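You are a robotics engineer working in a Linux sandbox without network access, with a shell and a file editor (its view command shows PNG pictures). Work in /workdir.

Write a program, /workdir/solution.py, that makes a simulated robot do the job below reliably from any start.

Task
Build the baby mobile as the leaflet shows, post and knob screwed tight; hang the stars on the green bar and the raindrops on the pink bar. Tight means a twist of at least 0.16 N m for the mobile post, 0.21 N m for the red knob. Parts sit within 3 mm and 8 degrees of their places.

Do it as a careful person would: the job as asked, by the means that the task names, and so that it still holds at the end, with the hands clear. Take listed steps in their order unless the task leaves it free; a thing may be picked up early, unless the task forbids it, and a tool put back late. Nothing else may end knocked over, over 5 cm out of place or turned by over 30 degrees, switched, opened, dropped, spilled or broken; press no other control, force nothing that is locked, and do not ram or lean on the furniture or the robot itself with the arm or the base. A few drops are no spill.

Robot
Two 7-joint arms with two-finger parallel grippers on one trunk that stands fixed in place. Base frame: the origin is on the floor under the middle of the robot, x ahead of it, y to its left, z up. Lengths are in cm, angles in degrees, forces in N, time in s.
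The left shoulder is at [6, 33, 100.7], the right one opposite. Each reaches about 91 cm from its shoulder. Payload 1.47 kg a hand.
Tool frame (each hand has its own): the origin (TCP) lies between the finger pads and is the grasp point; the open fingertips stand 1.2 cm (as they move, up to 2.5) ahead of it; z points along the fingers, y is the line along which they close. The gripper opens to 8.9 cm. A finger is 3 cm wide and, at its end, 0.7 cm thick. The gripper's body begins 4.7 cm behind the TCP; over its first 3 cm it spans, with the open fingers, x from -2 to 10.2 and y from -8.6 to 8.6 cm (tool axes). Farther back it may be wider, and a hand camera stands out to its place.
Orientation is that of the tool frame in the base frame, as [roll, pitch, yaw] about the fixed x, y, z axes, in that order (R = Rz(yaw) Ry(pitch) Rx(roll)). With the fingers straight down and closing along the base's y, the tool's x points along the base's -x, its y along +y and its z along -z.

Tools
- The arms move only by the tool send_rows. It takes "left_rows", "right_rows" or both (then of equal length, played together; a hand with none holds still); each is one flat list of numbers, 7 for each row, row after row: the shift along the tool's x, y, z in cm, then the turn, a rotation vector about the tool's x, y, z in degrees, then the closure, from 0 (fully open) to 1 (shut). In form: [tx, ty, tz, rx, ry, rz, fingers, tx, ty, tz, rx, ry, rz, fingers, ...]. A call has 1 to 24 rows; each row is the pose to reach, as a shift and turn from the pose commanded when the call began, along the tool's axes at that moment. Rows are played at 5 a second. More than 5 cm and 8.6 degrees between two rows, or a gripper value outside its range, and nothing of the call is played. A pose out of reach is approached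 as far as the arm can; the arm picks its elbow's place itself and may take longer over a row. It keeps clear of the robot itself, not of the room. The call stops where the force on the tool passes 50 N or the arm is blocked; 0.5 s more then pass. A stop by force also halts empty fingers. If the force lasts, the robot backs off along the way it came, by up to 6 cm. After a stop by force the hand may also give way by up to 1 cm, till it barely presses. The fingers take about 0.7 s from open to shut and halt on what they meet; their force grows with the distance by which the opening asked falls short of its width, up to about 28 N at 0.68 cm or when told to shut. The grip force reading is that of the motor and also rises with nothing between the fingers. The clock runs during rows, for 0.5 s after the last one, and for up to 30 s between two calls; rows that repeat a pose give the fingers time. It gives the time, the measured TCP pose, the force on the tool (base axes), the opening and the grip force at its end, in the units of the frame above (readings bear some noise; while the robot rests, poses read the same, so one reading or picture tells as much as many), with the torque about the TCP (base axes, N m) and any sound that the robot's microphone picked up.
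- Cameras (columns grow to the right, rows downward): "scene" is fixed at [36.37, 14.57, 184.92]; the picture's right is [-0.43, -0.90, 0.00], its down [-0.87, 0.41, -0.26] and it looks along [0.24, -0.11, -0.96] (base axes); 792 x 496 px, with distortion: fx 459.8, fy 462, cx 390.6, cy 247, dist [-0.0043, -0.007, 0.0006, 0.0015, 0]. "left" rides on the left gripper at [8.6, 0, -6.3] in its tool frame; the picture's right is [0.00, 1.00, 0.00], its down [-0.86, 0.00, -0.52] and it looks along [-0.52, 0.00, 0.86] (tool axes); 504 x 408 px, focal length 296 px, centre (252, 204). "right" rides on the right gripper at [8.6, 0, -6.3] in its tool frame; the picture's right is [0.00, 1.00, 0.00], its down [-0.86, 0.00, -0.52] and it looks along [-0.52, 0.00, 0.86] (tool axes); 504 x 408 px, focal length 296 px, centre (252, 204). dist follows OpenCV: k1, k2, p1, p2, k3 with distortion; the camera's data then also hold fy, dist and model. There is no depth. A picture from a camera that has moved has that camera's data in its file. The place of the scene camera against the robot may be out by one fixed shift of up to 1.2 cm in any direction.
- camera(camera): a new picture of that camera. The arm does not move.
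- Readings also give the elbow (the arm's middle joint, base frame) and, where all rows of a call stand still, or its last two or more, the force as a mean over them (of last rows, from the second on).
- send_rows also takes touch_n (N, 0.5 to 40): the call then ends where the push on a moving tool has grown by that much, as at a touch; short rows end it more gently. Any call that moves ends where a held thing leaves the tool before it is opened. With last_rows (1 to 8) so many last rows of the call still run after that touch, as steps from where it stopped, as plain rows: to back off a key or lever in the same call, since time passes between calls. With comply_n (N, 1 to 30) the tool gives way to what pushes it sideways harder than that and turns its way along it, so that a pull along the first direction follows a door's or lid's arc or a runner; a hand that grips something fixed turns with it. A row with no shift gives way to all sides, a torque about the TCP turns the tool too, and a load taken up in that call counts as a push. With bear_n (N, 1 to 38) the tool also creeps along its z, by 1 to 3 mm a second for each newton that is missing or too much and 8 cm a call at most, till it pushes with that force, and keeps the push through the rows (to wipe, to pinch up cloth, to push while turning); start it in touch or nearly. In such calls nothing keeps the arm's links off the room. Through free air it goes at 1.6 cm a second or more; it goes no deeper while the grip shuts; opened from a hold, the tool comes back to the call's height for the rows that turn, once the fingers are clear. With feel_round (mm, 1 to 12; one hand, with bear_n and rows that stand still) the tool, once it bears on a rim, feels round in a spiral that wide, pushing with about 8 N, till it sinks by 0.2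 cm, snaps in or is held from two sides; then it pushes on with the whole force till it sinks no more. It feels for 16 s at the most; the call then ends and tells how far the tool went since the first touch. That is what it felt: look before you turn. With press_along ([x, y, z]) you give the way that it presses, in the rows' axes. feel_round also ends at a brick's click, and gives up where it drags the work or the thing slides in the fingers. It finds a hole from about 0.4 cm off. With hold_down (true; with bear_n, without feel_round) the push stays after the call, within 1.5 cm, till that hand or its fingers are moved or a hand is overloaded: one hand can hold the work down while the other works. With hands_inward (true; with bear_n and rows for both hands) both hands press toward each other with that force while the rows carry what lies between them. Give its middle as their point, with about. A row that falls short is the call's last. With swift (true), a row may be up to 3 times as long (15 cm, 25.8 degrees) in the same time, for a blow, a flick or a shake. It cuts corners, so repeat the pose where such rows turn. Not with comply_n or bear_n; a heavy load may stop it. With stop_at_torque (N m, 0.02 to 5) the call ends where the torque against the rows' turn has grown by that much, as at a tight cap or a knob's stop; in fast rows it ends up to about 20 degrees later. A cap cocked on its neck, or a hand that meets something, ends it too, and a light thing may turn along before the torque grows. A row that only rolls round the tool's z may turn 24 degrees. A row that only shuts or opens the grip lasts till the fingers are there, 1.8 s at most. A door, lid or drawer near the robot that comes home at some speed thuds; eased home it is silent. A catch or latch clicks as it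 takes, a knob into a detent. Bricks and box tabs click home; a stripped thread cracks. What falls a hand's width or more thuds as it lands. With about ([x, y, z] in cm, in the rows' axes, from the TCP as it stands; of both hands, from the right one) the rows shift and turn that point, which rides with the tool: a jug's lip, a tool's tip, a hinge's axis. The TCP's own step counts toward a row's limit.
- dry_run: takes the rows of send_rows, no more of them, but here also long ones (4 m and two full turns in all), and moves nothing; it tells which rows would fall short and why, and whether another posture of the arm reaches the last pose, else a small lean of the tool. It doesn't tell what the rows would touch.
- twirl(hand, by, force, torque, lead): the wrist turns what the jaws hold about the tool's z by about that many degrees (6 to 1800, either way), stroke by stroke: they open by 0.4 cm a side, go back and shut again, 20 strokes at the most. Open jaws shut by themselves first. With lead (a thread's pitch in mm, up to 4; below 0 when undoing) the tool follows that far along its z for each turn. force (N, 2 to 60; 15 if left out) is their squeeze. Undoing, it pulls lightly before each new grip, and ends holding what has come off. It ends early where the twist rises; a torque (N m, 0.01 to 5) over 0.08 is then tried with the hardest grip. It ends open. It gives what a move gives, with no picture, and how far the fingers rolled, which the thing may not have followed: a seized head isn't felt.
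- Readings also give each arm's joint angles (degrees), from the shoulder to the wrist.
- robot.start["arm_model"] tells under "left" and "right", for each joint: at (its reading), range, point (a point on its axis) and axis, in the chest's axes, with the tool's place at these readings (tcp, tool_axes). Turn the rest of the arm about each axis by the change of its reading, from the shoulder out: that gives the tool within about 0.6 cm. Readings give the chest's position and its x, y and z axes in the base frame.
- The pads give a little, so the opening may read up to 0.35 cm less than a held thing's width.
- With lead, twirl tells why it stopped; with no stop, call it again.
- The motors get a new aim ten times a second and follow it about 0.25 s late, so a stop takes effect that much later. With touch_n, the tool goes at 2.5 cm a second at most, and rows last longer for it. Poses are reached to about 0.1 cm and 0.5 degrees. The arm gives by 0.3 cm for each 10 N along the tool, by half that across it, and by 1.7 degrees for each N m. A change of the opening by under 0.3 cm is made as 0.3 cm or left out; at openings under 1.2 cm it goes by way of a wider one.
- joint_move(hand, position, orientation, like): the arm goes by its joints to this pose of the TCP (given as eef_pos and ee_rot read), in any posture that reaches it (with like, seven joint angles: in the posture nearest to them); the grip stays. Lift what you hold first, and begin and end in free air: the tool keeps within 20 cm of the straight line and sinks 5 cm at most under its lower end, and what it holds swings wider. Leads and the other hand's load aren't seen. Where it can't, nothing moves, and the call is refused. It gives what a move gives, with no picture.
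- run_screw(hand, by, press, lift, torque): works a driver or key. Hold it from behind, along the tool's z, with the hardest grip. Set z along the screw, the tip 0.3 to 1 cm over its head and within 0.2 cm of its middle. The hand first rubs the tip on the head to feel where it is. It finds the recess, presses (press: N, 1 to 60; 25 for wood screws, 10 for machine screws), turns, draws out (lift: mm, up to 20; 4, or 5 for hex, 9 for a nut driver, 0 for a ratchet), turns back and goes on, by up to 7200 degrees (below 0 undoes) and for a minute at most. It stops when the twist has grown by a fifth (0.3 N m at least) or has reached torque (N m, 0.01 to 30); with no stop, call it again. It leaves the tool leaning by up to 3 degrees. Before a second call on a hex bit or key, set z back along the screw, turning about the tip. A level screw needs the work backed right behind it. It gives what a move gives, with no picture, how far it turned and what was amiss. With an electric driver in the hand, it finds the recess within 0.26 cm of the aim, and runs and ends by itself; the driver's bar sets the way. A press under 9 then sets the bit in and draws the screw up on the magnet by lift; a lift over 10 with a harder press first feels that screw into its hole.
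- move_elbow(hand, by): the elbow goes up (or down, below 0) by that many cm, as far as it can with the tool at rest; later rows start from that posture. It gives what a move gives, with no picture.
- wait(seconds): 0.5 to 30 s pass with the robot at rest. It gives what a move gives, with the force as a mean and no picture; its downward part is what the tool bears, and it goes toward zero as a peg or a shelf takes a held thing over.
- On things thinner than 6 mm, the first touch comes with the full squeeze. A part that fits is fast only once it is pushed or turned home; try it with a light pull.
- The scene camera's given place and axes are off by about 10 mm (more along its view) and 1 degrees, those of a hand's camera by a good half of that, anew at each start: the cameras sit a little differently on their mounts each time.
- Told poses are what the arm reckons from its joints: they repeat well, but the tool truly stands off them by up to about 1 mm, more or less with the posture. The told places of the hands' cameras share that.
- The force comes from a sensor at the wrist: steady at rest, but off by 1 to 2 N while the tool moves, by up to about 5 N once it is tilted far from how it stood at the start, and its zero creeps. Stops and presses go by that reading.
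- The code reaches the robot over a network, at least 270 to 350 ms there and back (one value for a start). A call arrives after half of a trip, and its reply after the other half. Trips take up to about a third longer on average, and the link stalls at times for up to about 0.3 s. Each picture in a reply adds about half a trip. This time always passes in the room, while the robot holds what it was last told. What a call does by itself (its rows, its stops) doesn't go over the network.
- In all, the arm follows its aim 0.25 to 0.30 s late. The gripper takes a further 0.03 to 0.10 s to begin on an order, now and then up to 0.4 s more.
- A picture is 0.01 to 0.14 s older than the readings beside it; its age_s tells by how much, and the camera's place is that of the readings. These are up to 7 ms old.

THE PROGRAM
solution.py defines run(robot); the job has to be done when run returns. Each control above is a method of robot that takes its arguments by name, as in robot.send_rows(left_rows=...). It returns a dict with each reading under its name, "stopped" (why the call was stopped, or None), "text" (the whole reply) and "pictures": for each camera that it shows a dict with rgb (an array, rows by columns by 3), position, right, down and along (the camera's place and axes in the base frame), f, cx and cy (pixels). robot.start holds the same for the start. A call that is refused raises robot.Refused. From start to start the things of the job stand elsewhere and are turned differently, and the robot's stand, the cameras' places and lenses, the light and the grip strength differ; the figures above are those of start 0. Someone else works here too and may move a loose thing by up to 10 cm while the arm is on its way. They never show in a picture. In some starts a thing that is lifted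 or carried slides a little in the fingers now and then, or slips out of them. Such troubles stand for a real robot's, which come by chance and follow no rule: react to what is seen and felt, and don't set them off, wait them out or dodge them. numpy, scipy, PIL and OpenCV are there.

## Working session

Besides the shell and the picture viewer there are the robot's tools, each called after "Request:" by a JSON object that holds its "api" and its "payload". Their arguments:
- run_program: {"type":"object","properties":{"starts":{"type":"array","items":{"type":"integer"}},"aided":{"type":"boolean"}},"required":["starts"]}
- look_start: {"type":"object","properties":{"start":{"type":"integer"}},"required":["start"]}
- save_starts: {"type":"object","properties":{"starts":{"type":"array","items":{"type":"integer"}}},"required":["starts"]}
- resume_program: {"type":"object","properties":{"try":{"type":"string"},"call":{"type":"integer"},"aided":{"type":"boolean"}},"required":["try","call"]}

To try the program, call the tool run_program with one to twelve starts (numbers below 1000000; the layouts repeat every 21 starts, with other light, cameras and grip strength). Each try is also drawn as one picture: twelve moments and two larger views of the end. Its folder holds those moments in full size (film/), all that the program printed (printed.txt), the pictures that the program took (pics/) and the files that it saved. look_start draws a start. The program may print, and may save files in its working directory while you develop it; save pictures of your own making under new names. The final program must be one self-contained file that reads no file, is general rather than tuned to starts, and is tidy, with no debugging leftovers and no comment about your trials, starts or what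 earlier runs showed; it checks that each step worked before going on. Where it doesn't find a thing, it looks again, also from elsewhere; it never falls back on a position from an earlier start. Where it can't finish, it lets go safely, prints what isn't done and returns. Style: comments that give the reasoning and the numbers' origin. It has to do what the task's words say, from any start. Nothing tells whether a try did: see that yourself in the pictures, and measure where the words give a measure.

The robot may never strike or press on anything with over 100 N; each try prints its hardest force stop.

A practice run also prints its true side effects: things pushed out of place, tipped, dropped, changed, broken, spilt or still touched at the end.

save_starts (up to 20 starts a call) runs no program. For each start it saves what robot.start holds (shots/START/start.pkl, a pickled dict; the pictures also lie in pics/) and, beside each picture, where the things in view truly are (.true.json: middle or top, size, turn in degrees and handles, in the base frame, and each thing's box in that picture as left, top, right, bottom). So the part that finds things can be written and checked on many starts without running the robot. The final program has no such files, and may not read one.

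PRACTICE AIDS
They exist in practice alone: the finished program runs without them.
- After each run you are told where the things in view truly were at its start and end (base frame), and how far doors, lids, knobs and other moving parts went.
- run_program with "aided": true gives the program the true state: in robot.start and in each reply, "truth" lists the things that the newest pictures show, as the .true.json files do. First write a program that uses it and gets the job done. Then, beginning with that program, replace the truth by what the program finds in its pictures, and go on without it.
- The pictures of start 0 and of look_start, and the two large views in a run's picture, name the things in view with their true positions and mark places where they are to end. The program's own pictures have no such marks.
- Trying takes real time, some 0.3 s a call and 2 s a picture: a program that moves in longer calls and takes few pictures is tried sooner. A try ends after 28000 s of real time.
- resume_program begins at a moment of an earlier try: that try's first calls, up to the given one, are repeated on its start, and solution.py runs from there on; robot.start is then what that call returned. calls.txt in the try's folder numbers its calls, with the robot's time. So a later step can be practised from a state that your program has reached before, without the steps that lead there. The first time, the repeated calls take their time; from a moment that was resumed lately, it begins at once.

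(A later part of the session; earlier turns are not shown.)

View /workdir/w/a.jpg

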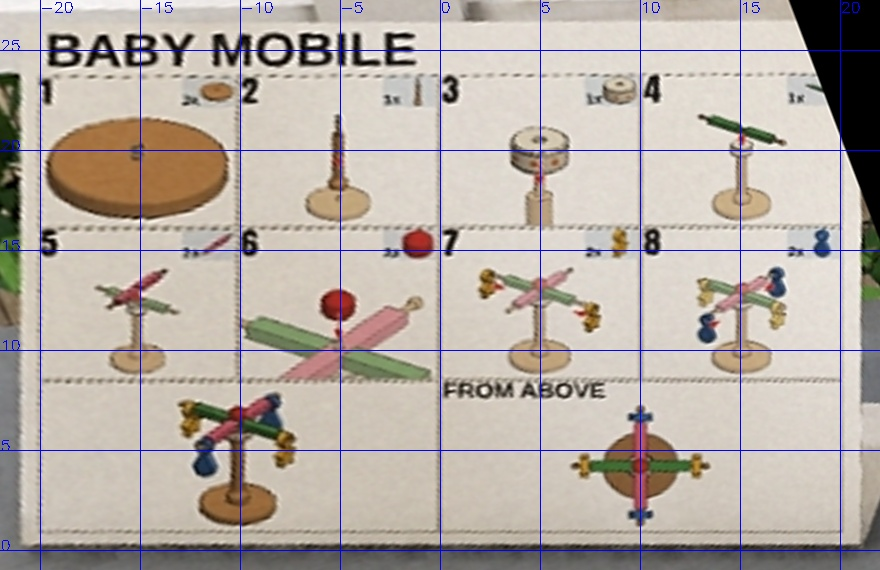

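```bash
cd /workdir; ls; ls m w; wc -l m/*.py; cat m/0_head.py m/1_parts.py
```

```text
m
pics
runs
shots
solution.py
start0
w
m:
0_head.py
1_parts.py
2_vision.py
3_arm.py

w:
a.jpg
b.jpg
ba.py
base.py
cams.pkl
data.pkl
dbg.py
dev.py
e1.py
e2.py
e3.py
exp.py
fits.pkl
fits_cam.pkl
kin.py
lay.py
left.jpg
mont.py
o1.txt
rect.py
right.jpg
scenes0.jpg
scenes1.jpg
scenes2.jpg
scenes3.jpg
summary.txt
t1.py
t2.py
t3.py
t4.py
t5.py
t6.py
t6b.py
t7.py
t8.py
t9.py
  110 m/0_head.py
  202 m/1_parts.py
  298 m/2_vision.py
  267 m/3_arm.py
  877 total
"""Builds the baby mobile: foot, post, drum, green bar, pink bar, knob, stars, raindrops.

Every part has a solid model. Its outline is fitted to the edges in the pictures, on the table,
in the fingers and on the mobile. A small planner chooses arm, grip and path from those poses.
Each step looks, acts and checks; one that did not work is begun again from a fresh look.

Units are cm, degrees, N and N m. A pose is a 4 x 4 matrix; most functions also take stacks.
"""
import itertools
from collections import namedtuple

import cv2
import numpy as np
from scipy.spatial import ConvexHull, cKDTree
from scipy.spatial.transform import Rotation

TABLE = 74.0  # height of the table top
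X, Y, Z = np.eye(3)


class Trouble(Exception):
    """An attempt did not work; its step may be begun again from a fresh look."""


# ---------------------------------------------------------------- geometry

def norm(v):
    return np.linalg.norm(v, axis=-1)


def unit(v):
    return v / np.maximum(norm(v), 1e-9)[..., None]


def ramp(value, zero, one):
    return np.clip((value - zero) / (one - zero), 0, 1)


def wrap(angle, period=360):
    return (angle + period / 2) % period - period / 2


def shift(offset):
    offset = np.asarray(offset, float)
    pose = np.tile(np.eye(4), offset.shape[:-1] + (1, 1))
    pose[..., :3, 3] = offset
    return pose


def turn(rotation_vector):
    vector = np.asarray(rotation_vector, float)
    pose = shift(np.zeros_like(vector))
    pose[..., :3, :3] = Rotation.from_rotvec(vector, degrees=True).as_matrix()
    return pose


def turns(axis, angles):
    return turn(np.outer(angles, axis))


def swing(pose, point, rotation_vector):
    """The pose after a turn about a point, both in the outer frame."""
    return shift(point) @ turn(rotation_vector) @ shift(-point) @ pose


def frame(z, x, origin=(0, 0, 0)):
    z = unit(np.asarray(z, float))
    y = unit(np.cross(z, x))
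    pose = shift(origin)
    pose[:3, :3] = np.column_stack([np.cross(y, z), y, z])
    return pose


def place(pose):
    return pose[..., :3, 3]


def rotation_vector(pose):
    return Rotation.from_matrix(pose[..., :3, :3]).as_rotvec(degrees=True)


def carry(pose, points):
    """Points of the pose's own frame, in the outer frame."""
    return points @ np.swapaxes(pose[..., :3, :3], -1, -2) + place(pose)[..., None, :]


def heading(v):
    return np.degrees(np.arctan2(v[..., 1], v[..., 0]))


def toward(angle):
    return np.array([np.cos(np.radians(angle)), np.sin(np.radians(angle)), 0])


def angle_between(a, b):
    return np.degrees(np.arccos(np.clip(np.sum(unit(a) * unit(b), -1), -1, 1)))


def thin(points, cell):
    """Indices of one point for each grid cell."""
    return np.unique(np.floor(points / cell).astype(int), axis=0, return_index=True)[1]


def grid(reach, cell):
    """Points of a level square grid round the origin."""
    steps = np.arange(-reach, reach, cell)
    return np.stack(np.meshgrid(steps, steps, [0.0]), -1).reshape(-1, 3)


inverse = np.linalg.inv


# ---------------------------------------------------------------- solid models

class Piece:
    """A convex solid of one colour, with sample points along its edges and on its faces."""

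    def __init__(self, colour, corners):
        corners = np.asarray(corners, float)
        hull = ConvexHull(corners)
        self.colour, self.corners = colour, corners
        self.centre = corners.mean(0)
        self.radius = norm(corners - self.centre).max()
        self.planes = hull.equations[thin(hull.equations + 5e-5, 1e-4)]
        edges, skin = [], []
        for i, (triangle, neighbours) in enumerate(zip(hull.simplices, hull.neighbors)):
            for k, j in enumerate(neighbours):
                if i < j and hull.equations[i, :3] @ hull.equations[j, :3] < 0.99999:
                    a, b = corners[np.delete(triangle, k)]
                    count = int(norm(b - a) / 0.25) + 1
                    rest = np.r_[unit(b - a), self.centre, hull.equations[i], hull.equations[j]]
                    points = a + np.outer((np.arange(count) + 0.5) / count, b - a)
                    edges.append(np.c_[points, np.tile(rest, (count, 1))])
            a, b, c = corners[triangle]
            u, v = np.meshgrid(*(np.linspace(0, 1, int(norm(side) / 0.5) + 2)
                                 for side in (b - a, c - a)))
            inside = u + v <= 1
            skin.append(a + np.outer(u[inside], b - a) + np.outer(v[inside], c - a))
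        self.edges = np.vstack(edges)  # point, direction, piece's centre, the two faces' planes
        self.skin = np.vstack(skin)


def box(colour, xs, ys, zs):
    return Piece(colour, list(itertools.product(xs, ys, zs)))


def lathe(colour, profile, axis=Z, sides=24):
    """A round piece from (radius, position along the axis) pairs."""
    spokes = carry(turns(axis, np.arange(sides) * 360 / sides), Y[None])[:, 0]
    return Piece(colour, np.vstack([r * spokes + h * axis for r, h in profile]))


def hole(radius, height):
    """The mouth of a hole, drawn as a thin disc on its face."""
    return lathe('hole', [(radius, height - 0.01), (radius, height + 0.01)])


# A place to grip: the pads close along the axis, and the fingertips reach past the point by an
# overlap between least and most. The planner prefers grips of low cost.
Grip = namedtuple('Grip', 'point axis width least most cost')
SAME, SPINS = np.eye(4)[None], turns(Z, range(0, 360, 15))


class Shape:
    """A kind of part.

    rests: turns that lay it on a stable side, those that suit the job better first.
    twins: turns that leave it as it was.
    """

    def __init__(self, colour, pieces, rests=SAME, twins=SAME, grips=()):
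        self.colour, self.pieces, self.twins, self.grips = colour, pieces, twins, grips
        self.corners = np.vstack([p.corners for p in pieces])
        self.centre = (self.corners.min(0) + self.corners.max(0)) / 2
        self.radius = norm(self.corners - self.centre).max()
        self.edges = np.vstack([p.edges for p in pieces])
        self.edge_colours = np.concatenate([[p.colour] * len(p.edges) for p in pieces])
        skin = np.vstack([p.skin for p in pieces])
        self.skin = skin[thin(skin, 0.5)]
        rests = np.array(rests) @ shift(-self.centre)
        self.rests = shift(np.outer(-carry(rests, self.corners)[..., 2].min(1), Z)) @ rests

    def rest_of(self, pose):
        """The number of the rest that is nearest to this pose."""
        ups = (pose @ self.twins)[:, 2, :3]
        return int((ups @ self.rests[:, 2, :3].T).max(0).argmax())


def cross_bar(colour, notch):
    """A bar along x; its half-depth notch is on top (notch = 1) or underneath (-1)."""
    def block(xs, zs):  # with its long edges rounded
        return Piece(colour, [*itertools.product(xs, (-1.2, 1.2), np.multiply(zs, 0.88)),
                              *itertools.product(xs, (-1.12, 1.12), zs)])

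    pieces = [block((-1.225, 1.225), (0, -0.8 * notch)), hole(0.55, 0), hole(0.55, -0.8 * notch)]
    bead = [(0.43, 12.53), (0.7, 12.88), (0.71, 13.36), (0.3, 13.8)]
    for end in (-1, 1):
        pieces += [block((1.225 * end, 10 * end), (-0.8, 0.8)), lathe('wood', bead, X * end, 12),
                   lathe('wood', [(0.43, 10), (0.43, 12.6)], X * end, 12)]
    # 3.4 cm off the middle the fingers clear the other bar and leave the hole in view.
    grips = [Grip(X * x, axis, width, -0.1, 0.9, x / 3 - 1) for x in (3.4, 5.8, 8.3)
             for axis, width in ((Y, 2.4), (Z, 1.6))]
    return Shape(colour, pieces, turns(X, (0, 90, 180)), turns(Z, (0, 180)), grips)


def ornament(colour, polygons, middle, edge_rests, body_grips):
    """An ornament cut from 1.6 cm board: its ring round the z axis, its body toward -x."""
    ring = [[r * toward(b) for r in (1.15, 1.8) for b in (a, a + 15)] for a in range(0, 360, 15)]
    pieces = [Piece(colour, [corner + z * Z for corner in polygon for z in (-0.8, 0.8)])
              for polygon in ring + polygons]
    rests = [np.eye(4)] + [frame(-toward(a), Z).T for a in edge_rests]
    grips = [Grip(0 * X, toward(90 + a), 3.6, -0.1, 0.9, abs(a) / 40) for a in range(-45, 46, 15)]
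    grips += [Grip(middle, Z, 1.6, 0, 1.2, 1)] + body_grips
    return Shape(colour, pieces, rests, turns(X, (0, 180)), grips)


def star():
    middle = -4.17 * X
    arm = ((0, 0), (1.6, -36), (2.78, -3.5), (2.78, 3.5), (1.6, 36))
    arms = [[middle + r * toward(a + b) for r, b in arm] for a in range(0, 360, 72)]
    # One pad takes a point, the other the two points opposite.
    grips = [Grip(middle + 0.23 * toward(a), toward(a), 5.1, -0.1, 0.9, 2.5) for a in (72, -72)]
    return ornament('yellow', arms, middle, (180, 108), grips)


def raindrop():
    middle = -5.45 * X
    outline = [middle + 2.3 * toward(a) for a in range(60, 301, 10)]
    outline += [-1.65 * X + y * Y for y in (-0.5, 0.5)]
    grips = [Grip(middle, toward(90 + a), 4.6, -0.1, 0.9, 0.8) for a in (-15, 0, 15)]
    return ornament('blue', [outline], middle, (82,), grips)


# Outer sizes are those of the parts; the inner ones were measured in close pictures of them.
FOOT = Shape('wood', [lathe('wood', [(7.5, 0), (7.55, 2.0), (7.2, 2.4)], sides=64),
                      lathe('steel', [(0.4, 2.4), (0.4, 3.7)], sides=12)], twins=SPINS)
# Lying, the post rests on its base and the end of its shaft. From above, the fingers only reach
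# the shaft's last centimetre before the stud meets the palm.
POST = Shape('wood', [lathe('wood', [(2.2, 0), (2.2, 1.7), (1.29, 2.96)], sides=32),
                      lathe('wood', [(1.29, 2.96), (1.29, 17.0)]),
                      lathe('wood', [(0.53, 17.0), (0.53, 21.5)], sides=16),
                      lathe('steel', [(0.37, 21.5), (0.37, 22.8)], sides=12)],
             turns(Y, (0, 93.5)), SPINS,
             [Grip(Z * h, Y, 2.6, 0.35, 1.2, abs(h - 9) / 8) for h in (4.6, 7, 9.5, 12, 14.5)]
             + [Grip(Z * 16.45, Y, 2.6, 0.5, 0.55, 1.5)])
DRUM = Shape('white', [lathe('shade', [(2.8, -1.45), (2.8, 1.45)], sides=40),
                       *(lathe('white', [(2.8, z), (2.8, 0.98 * z)], sides=40) for z in (-1.5, 1.5)),
                       hole(0.55, 1.5), hole(0.55, -1.5)],
             turns(Y, (0, 90)), np.vstack([SPINS, turn(180 * Y) @ SPINS]),
             [Grip(0 * Z, Y, 5.6, -0.3, 0.9, 0)])
KNOB = Shape('red', [lathe('red', [(1.03, -1.4), (1.58, -0.8), (1.57, 0.67), (0.85, 1.4)]),
                     hole(0.42, -1.4)],
             turns(Y, (0, 90, 180)), SPINS, [Grip(0 * Z, Y, 3.15, 0, 0.8, 0)])
GREEN, PINK, STAR, RAINDROP = cross_bar('green', 1), cross_bar('pink', -1), star(), raindrop()
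# The leaflet is a 42 cm sheet that leans back over its base; its lower edge is the x axis.
LEAFLET = Shape('paper', [Piece('paper', [(x, y + d, z) for x in (-21, 21) for d in (0, 0.1)
                                          for y, z in ((0, 0.3), (15.2, 26.5))]),
                          box('mask', (-21, 21), (0.8, 19.3), (0, 0.1))])


class Body:
    """A thing and where it is: in the base frame or, while it is held, in its tool's frame."""

    def __init__(self, name, shape, pose=None, holder=None):
        self.name, self.shape, self.pose, self.holder = name, shape, pose, holder

    def at(self, pose):
        return Body(self.name, self.shape, pose, self.holder)

    def seen_from(self, view):
        """Its pose in the base frame at the time of that picture."""
        return view.tool @ self.pose if self.holder else self.pose

    @property
    def middle(self):
        return carry(self.pose, self.shape.centre[None])[0]


# ---------------------------------------------------------------- the hand's own shape

OPEN = 8.88  # widest opening
PAD = 1.5    # half a finger's width


def fingertip(gap):
    """How far the fingertips stand ahead of the TCP: the linkage draws them back as it opens."""
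    return np.interp(gap, (0, 1.3, 2.7, 4.5, 6.2, OPEN), (2.44, 2.51, 2.53, 2.39, 2.1, 1.26))


# Each finger as its camera sees it, from the pad's face and the tip; fitted to many pictures.
# Pieces of the colour 'mask' only hide things.
FINGERS = [Shape('black', [box('black', (-1.61, 1.61), (side * 0.055, side * 0.67), (-3.0, -0.44)),
                           box('black', (-1.39, 1.39), (side * -0.025, side * 0.055), (-5.5, -0.35)),
                           box('mask', (-1.3, 1.75), (side * 0.055, side * 1.0), (-6.5, -2.3)),
                           box('mask', (-1.0, 2.0), (side * 0.3, side * 4.5), (-8.0, -4.0))])
           for side in (-1, 1)]


def hand_balls(gap):
    """Balls (x, y, z, radius) in the tool frame that fill the hand at this opening."""
    tip, balls = fingertip(gap), []
    knuckle = np.array([np.interp(gap, (1.8, OPEN), ends) for ends in ((4.6, 7.2), (-4.7, -6.8))])
    for side in (-1, 1):
        balls += [(x, side * (gap / 2 + y), tip, 0) for x in (-PAD, PAD) for y in (0, 0.7)]
        for xs, depths, r in (((-1.15, 0, 1.15), (0.35, 1.0), 0.35),
                              ((-0.85, 0.85), (1.7, 2.7, 3.7), 0.65)):
            balls += [(x, side * (gap / 2 + r), tip - d, r) for x in xs for d in depths]
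        for y, z in np.linspace((gap / 2 + 1.6, tip - 5), knuckle, 3):
            balls.append((0, side * y, z, 1.5))
        balls += [(0, side * 2.8, -7.3, 2.6), (0, side * 1.6, -11.5, 3.8)]
    balls += [(0, 0, -7.3, 2.6), (-4.3, 0, -10.2, 2.5), (9.2, 0, -8.3, 2.1), (6.3, 0, -10.2, 1.5)]
    return np.array(balls + [(0, 0, z, 4.2) for z in (-16, -20, -24)])
```

```bash
cd /workdir; cat m/2_vision.py
```

```text
# ---------------------------------------------------------------- pictures

# Hue (middle, half-width) and the saturation at which a colour starts and is sure, once the table
# has been balanced to grey. Pink is washed out to pale lilac where the light glances off it.
HUES = {'wood': (34, 13, 0.22, 0.38), 'yellow': (50, 9, 0.30, 0.50), 'green': (120, 30, 0.15, 0.35),
        'blue': (205, 20, 0.22, 0.42), 'pink': (325, 26, 0.08, 0.25), 'red': (2, 11, 0.35, 0.58)}


def tint(colour, rgb):
    """How much each pixel looks like that colour, from 0 to 1; the table is (1, 1, 1)."""
    hue, saturation, value = np.moveaxis(cv2.cvtColor(rgb, cv2.COLOR_RGB2HSV), -1, 0)
    if colour in HUES:
        middle, width, faint, sure = HUES[colour]
        return (ramp(np.abs(wrap(hue - middle)), width + 5, width - 3)
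                * ramp(saturation, faint, sure) * ramp(value, 0.1, 0.25))
    if colour == 'black':
        return ramp(value, 0.7, 0.3)
    if colour == 'grey':
        return ramp(saturation, 0.2, 0.1) * ramp(value, 0.3, 0.5) * ramp(value, 1.45, 1.25)
    # Upright paper catches less light than the white drum's top.
    return ramp(saturation, 0.3, 0.2) * ramp(value, 1.03, 1.2 if colour == 'paper' else 1.4)


def in_work_area(points, nearest=40, farthest=115, spread=72):
    """Whether points lie in the sector ahead of the robot where its table can be."""
    distance = norm(points[..., :2])
    return (distance > nearest) & (distance < farthest) & (np.abs(heading(points)) < spread)


class Camera:
    """A camera's pose in the frame that carries it: as told, and a correction that is fitted."""

    def __init__(self, picture, carrier=np.eye(4)):
        self.told = inverse(carrier) @ frame(picture['along'], picture['right'], picture['position'])
        self.error = np.eye(4)


class View:
    """One picture, with the pose of the tool that took it and that tool's fingers."""

    def __init__(self, picture, camera, tool=np.eye(4), fingers=()):
        self.camera, self.tool, self.fingers = camera, tool, list(fingers)
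        self.matrix = np.array([[picture['f'], 0, picture['cx'] - 0.5],
                                [0, picture.get('fy', picture['f']), picture['cy'] - 0.5], [0, 0, 1]])
        self.rgb = picture['rgb'].astype(np.float32)
        if 'dist' in picture:
            self.rgb = cv2.undistort(self.rgb, self.matrix, np.asarray(picture['dist']))
        self.size = np.array(self.rgb.shape[1::-1])
        self.rgb /= np.float32(self.table_colour())

    def table_colour(self):
        """The grey table shows this picture's colour cast and exposure."""
        pixels = np.mgrid[:self.size[0]:4, :self.size[1]:4].reshape(2, -1).T
        rays, eye = self.rays(pixels) @ self.pose[:3, :3].T, place(self.pose)
        spots = eye + rays * ((TABLE - eye[2]) / np.minimum(rays[:, 2:], -1e-3))
        on_table = in_work_area(spots, 58, 95, 55)
        colours = self.rgb[pixels[:, 1], pixels[:, 0]][on_table if on_table.mean() > 0.1 else ...]
        colours = np.vstack([colours[colours.min(1) > 45], (128, 128, 128)])
        hues, cast = colours / colours.mean(1, keepdims=True), np.ones(3)
        for spread in (0.25, 0.12, 0.06):
            distance = norm(hues - cast)
            grey = distance <= max(spread, distance.min())
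            cast = np.median(hues[grey], 0)
        return cast * np.median(colours[grey].mean(1))

    @property
    def pose(self):
        return self.tool @ self.camera.told @ self.camera.error

    def pixels(self, local):
        """Pixels of points in the camera's frame; those behind it land outside the picture."""
        scaled = local / np.maximum(local[..., 2:], 1e-3)
        return np.where(local[..., 2:] > 1, (scaled @ self.matrix.T)[..., :2], -1e4)

    def project(self, points):
        return self.pixels(carry(inverse(self.pose), points))

    def rays(self, pixels):
        """Rays in the camera's frame, each of depth 1."""
        return np.c_[pixels, np.ones(len(pixels))] @ inverse(self.matrix).T

    def inside(self, pixels, border=5):
        return ((pixels > border) & (pixels < self.size - 1 - border)).all(-1)

    def sample(self, layer, points):
        """A layer's values at the points' pixels; zero outside the picture."""
        column, row = np.moveaxis(np.clip(self.project(points) + 1.5, 0, self.size + 1).astype(int), -1, 0)
        return np.pad(layer, 1)[row, column]

    def uncovered(self, bodies):
        """1 for the pixels that show neither these bodies nor the fingers."""
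        layer = np.ones(self.rgb.shape[:2], np.float32)
        for body in (*bodies, *self.fingers):
            for piece in body.shape.pieces:
                local = carry(inverse(self.pose) @ body.seen_from(self), piece.corners)
                if local[:, 2].max() > 1.5:
                    pixels = self.pixels(np.maximum(local, (-np.inf, -np.inf, 1.5)))
                    cv2.fillConvexPoly(layer, cv2.convexHull(np.int32(pixels + 0.5)), 0)
        return layer

    def cast(self, pixels, bodies):
        """Depth and colour of the first piece along each pixel's ray."""
        rays = self.rays(pixels)
        depth, colour = np.full(len(rays), np.inf), np.full(len(rays), '', 'U8')
        for body in (*bodies, *self.fingers):
            to_body = inverse(body.seen_from(self)) @ self.pose
            eye, ways = place(to_body), rays @ to_body[:3, :3].T
            lines = unit(ways)

            def passing(solid):
                offset = solid.centre - eye
                return np.flatnonzero(offset @ offset - (lines @ offset) ** 2 < solid.radius ** 2)

            for piece in body.shape.pieces if len(passing(body.shape)) else ():
                near = passing(piece)
                slope = ways[near] @ piece.planes[:, :3].T + 1e-12
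                reach = -(piece.planes[:, :3] @ eye + piece.planes[:, 3]) / slope
                enter = np.where(slope < 0, reach, 0).max(1)
                hit = (enter < np.where(slope > 0, reach, np.inf).min(1)) & (enter < depth[near])
                depth[near[hit]], colour[near[hit]] = enter[hit], piece.colour
        return depth, colour


# ---------------------------------------------------------------- fitting outlines to edges

class Outline:
    """Points of a body's outline that a view should show, each with the colours on its two sides."""

    def __init__(self, view, body, others):
        self.view, self.body = view, body
        edges, colours = body.shape.edges, body.shape.edge_colours
        eye = np.r_[place(inverse(body.seen_from(view)) @ view.pose), 1]
        rim = ((edges[:, 9:13] @ eye > 0) != (edges[:, 13:17] @ eye > 0)) & (colours != 'mask')
        self.edges, inner = edges[rim], colours[rim]
        local, pixels, normals = self.projected()
        keep = np.flatnonzero(view.inside(pixels))
        keep = keep[thin(np.c_[pixels[keep], np.round(normals[keep]) * 2.5], 2.5)]
        depth, outer = view.cast(pixels[keep] + 1.5 * normals[keep], [body, *others])
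        shown = (depth > local[keep, 2] - 0.3) & (outer != inner[keep]) & (outer != 'mask')
        self.edges, self.inner, self.outer = self.edges[keep[shown]], inner[keep[shown]], outer[shown]

    def projected(self):
        """The points in the camera's frame, their pixels, and their outward normals in the picture."""
        pose = inverse(self.view.pose) @ self.body.seen_from(self.view)
        local = carry(pose, self.edges[:, :3])
        across = np.cross(local, self.edges[:, 3:6] @ pose[:3, :3].T)
        across *= np.sign(np.sum(across * (local - carry(pose, self.edges[:, 6:9])), 1))[:, None]
        return local, self.view.pixels(local), unit(across[:, :2])

    def search(self, reach):
        """Looks for each point's edge within reach (cm) along its normal.

        Returns the points, normals, offsets in pixels, and how convincing each edge is (0 to 1).
        """
        local, pixels, normals = self.projected()
        step = np.maximum(reach * self.view.matrix[0, 0] / np.maximum(local[:, 2], 1) / 12, 0.5)
        along = np.arange(-16, 17) * step[:, None]
        spots = (pixels[:, None] + along[..., None] * normals[:, None]).astype(np.float32)
        rgb = cv2.remap(self.view.rgb, spots[..., 0], spots[..., 1], cv2.INTER_LINEAR,
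                        borderMode=cv2.BORDER_REPLICATE)
        # Shading darkens a part's side and the table at its foot, so hue tells more than brightness.
        hues = 1.5 * rgb / (rgb.mean(-1, keepdims=True) + 0.5)
        signal = np.where(np.isin(self.inner, list(HUES))[:, None, None], hues, rgb)
        change = norm(signal[:, 5:-3] - signal[:, 3:-5])
        # The right edge has the part's colour on its inner side only; a hole, on its outer side.
        fits = np.full(change.shape, 0.7)
        for colour in {*self.inner, *self.outer} & {*HUES, 'white', 'paper', 'black'}:
            score = tint(colour, rgb)
            drop = score[:, :-8] - score[:, 8:]
            fits[self.inner == colour] = drop[self.inner == colour]
            mouth = (self.inner == 'hole') & (self.outer == colour)
            fits[mouth] = 0.5 - 0.5 * drop[mouth]
        merit = np.sqrt(change) * (np.maximum(fits, 0) + 0.15)
        best = (merit * (1 - 0.5 * np.linspace(-1, 1, 25) ** 2)).argmax(1)
        rows = np.arange(len(best))
        window = np.clip(best[:, None] + np.arange(-2, 3), 0, 24)
        weights = change[rows[:, None], window] ** 4 + 1e-12
        offset = ((weights * window).sum(1) / weights.sum(1) - 12) * step
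        return local, normals, offset, ramp(merit[rows, best], 0.05, 0.25)


class Fit(namedtuple('Fit', 'body good bad')):
    """A fitted body, and how many of its outline points do and do not lie on an edge."""

    @property
    def support(self):
        return self.good / (self.good + self.bad + 5)


# How far a pose may well be off: three shifts, and three turns about the body's middle.
FIXED = (1e-4,) * 6
LYING = (1, 1, 0.1, 0.7, 0.7, 15)     # on the table
LEANING = (1.5, 1.5, 1, 12, 12, 15)   # on some other part
GRIPPED = (0.6, 0.1, 0.5, 1, 8, 1)    # between the pads, in the tool's axes
STANDING = (1, 1, 0.1, 0.3, 0.3, 10)  # the mobile


def fit(bodies, slacks, views, others=(), reaches=(1.2, 0.6, 0.3, 0.15), camera=None):
    """Moves the bodies' outlines onto the edges in the views, by robust least squares.

    Returns a Fit for each body and leaves the given ones as they are. A camera that is given
    has its error fitted too.
    """
    first, bodies = bodies, [body.at(body.pose) for body in bodies]
    slack = np.r_[np.ravel(slacks), (0.6, 0.6, 0.6, 0.7, 0.7, 0.7) if camera else FIXED]
    for reach in reaches:
        outlines = [(k, Outline(view, body, [b for b in (*bodies, *others) if b is not body]))
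                    for k, body in enumerate(bodies) for view in views]
        for _ in range(3):
            pairs = [(b.middle - a.middle, b.pose @ inverse(a.pose)) for a, b in zip(first, bodies)]
            error = camera.error if camera else np.eye(4)
            moved = np.concatenate([np.r_[offset, rotation_vector(turned)]
                                    for offset, turned in pairs + [(place(error), error)]])
            matrix, vector = np.diag(slack ** -2.0), -moved / slack ** 2
            good, bad = np.zeros((2, len(bodies)))
            for k, outline in outlines:
                if not len(outline.edges):
                    continue
                view, body = outline.view, bodies[k]
                local, normals, offset, merit = outline.search(reach)
                scale = view.matrix[0, 0] / np.maximum(local[:, 2], 1)
                pull = np.c_[normals, -np.sum(normals * local[:, :2], 1) / local[:, 2]] * scale[:, None]
                to_camera = inverse(view.pose) @ body.seen_from(view) @ inverse(body.pose)
                lever = local - carry(to_camera, body.middle[None])
                rows = np.zeros((len(local), len(slack)))
                rows[:, 6 * k:6 * k + 3] = pull @ to_camera[:3, :3]
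                rows[:, 6 * k + 3:6 * k + 6] = np.radians(np.cross(lever, pull) @ to_camera[:3, :3])
                rows[:, -6:] = -np.c_[pull, np.radians(np.cross(local, pull))]
                # Neighbouring points share their errors, so each counts as if it were 2 px off.
                spread = 0.7 + 0.35 * reach * scale
                weight = merit / (1 + (offset / spread) ** 2) ** 2 / (1.3 + spread) ** 2
                matrix += rows.T @ (rows * weight[:, None])
                vector += rows.T @ (offset * weight)
                agree = merit * ramp(np.abs(offset) - 0.04 * scale, 2.0, 1.0)
                good[k] += agree.sum()
                bad[k] += (1 - agree).sum()
            steps = np.linalg.solve(matrix, vector).reshape(-1, 6)
            for body, step in zip(bodies, steps):
                body.pose = shift(step[:3]) @ swing(body.pose, body.middle, step[3:])
            if camera:
                camera.error = camera.error @ shift(steps[-1, :3]) @ turn(steps[-1, 3:])
    return [Fit(*values) for values in zip(bodies, good, bad)]


# ---------------------------------------------------------------- finding things

def probes(shape, rest):
    """Points on the top of a resting shape, and points on the table around it."""
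    skin = carry(rest, np.vstack([0.85 * p.skin + 0.15 * p.centre for p in shape.pieces
                                  if p.colour == shape.colour]))
    inner = skin[skin[:, 2] > 0.3 * skin[:, 2].max()]
    footprint = carry(rest, shape.skin) * (X + Y)
    cell = max(0.7, shape.radius / 8)
    around = grid(shape.radius + 2 * cell, 0.4)
    outer = around[np.abs(cKDTree(footprint).query(around)[0] - 1.3 * cell) < 0.2]
    return inner[thin(inner, cell)], outer[thin(outer, 1.5 * cell)] + 0.5 * Z


def guesses(view, shape, others, spots):
    """(score, pose) for ways the shape may lie on the spots: its colour on it, grey round it."""
    shown = view.uncovered(others)
    own, grey = tint(shape.colour, view.rgb) * shown, tint('grey', view.rgb) * shown
    spots = spots[thin(spots, max(0.6, shape.radius / 12))]
    found = []
    for rest in shape.rests:
        inner, outer = probes(shape, rest)
        cross = carry(rest, shape.centre[None]) + 0.9 * np.array([X, Y, -X, -Y, 0 * Z])
        ring = carry(SPINS, np.array([(shape.radius + 1.5) * X]))[:, 0]
        near = spots[view.sample(own, spots[:, None] + cross).max(1) > 0.3]
        near = near[view.sample(grey, near[:, None] + ring).mean(1) > 0.12]
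        upright = len(shape.twins) > 2 and abs(rest[2, 2]) > 0.9
        yaws = turns(Z, [0] if upright else np.arange(0, 360, np.clip(100 / shape.radius, 6, 30)))
        scores = np.array([
            view.sample(1.5 * own - 0.5 * shown, near[:, None] + carry(yaw, inner)).mean(1)
            + view.sample(0.5 * grey - own, near[:, None] + carry(yaw, outer)).mean(1) for yaw in yaws])
        for _ in range(2 if len(near) else 0):
            j, i = np.unravel_index(scores.argmax(), scores.shape)
            found.append((scores[j, i], shift(near[i]) @ yaws[j] @ rest))
            scores[np.ix_(yaws[:, 0, :2] @ yaws[j, 0, :2] > 0, norm(near - near[i]) < shape.radius)] = -1
    return found


def locate(body, views, others, spots):
    """The best Fit of the body on any of the spots, or None if it is not in the views."""
    found = [guess for view in views for guess in guesses(view, body.shape, others, spots)]
    found.sort(key=lambda guess: -guess[0])
    best, most = None, 0
    reaches = (max(1.2, body.shape.radius / 8), 1.0, 0.5, 0.15)
    for score, pose in found[:10]:
        if score > max(0.3, 0.6 * found[0][0]):
            result, = fit([body.at(pose)], [LYING], views, others, reaches)
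            # Some rests differ only in a hole or notch; the usual one wins unless the edges object.
            worth = (result.good - 0.8 * result.bad) * (1 if body.shape.rest_of(pose) else 1.03)
            if result.support > 0.5 and worth * score ** 0.5 > most:
                best, most = result, worth * score ** 0.5
    return best
```

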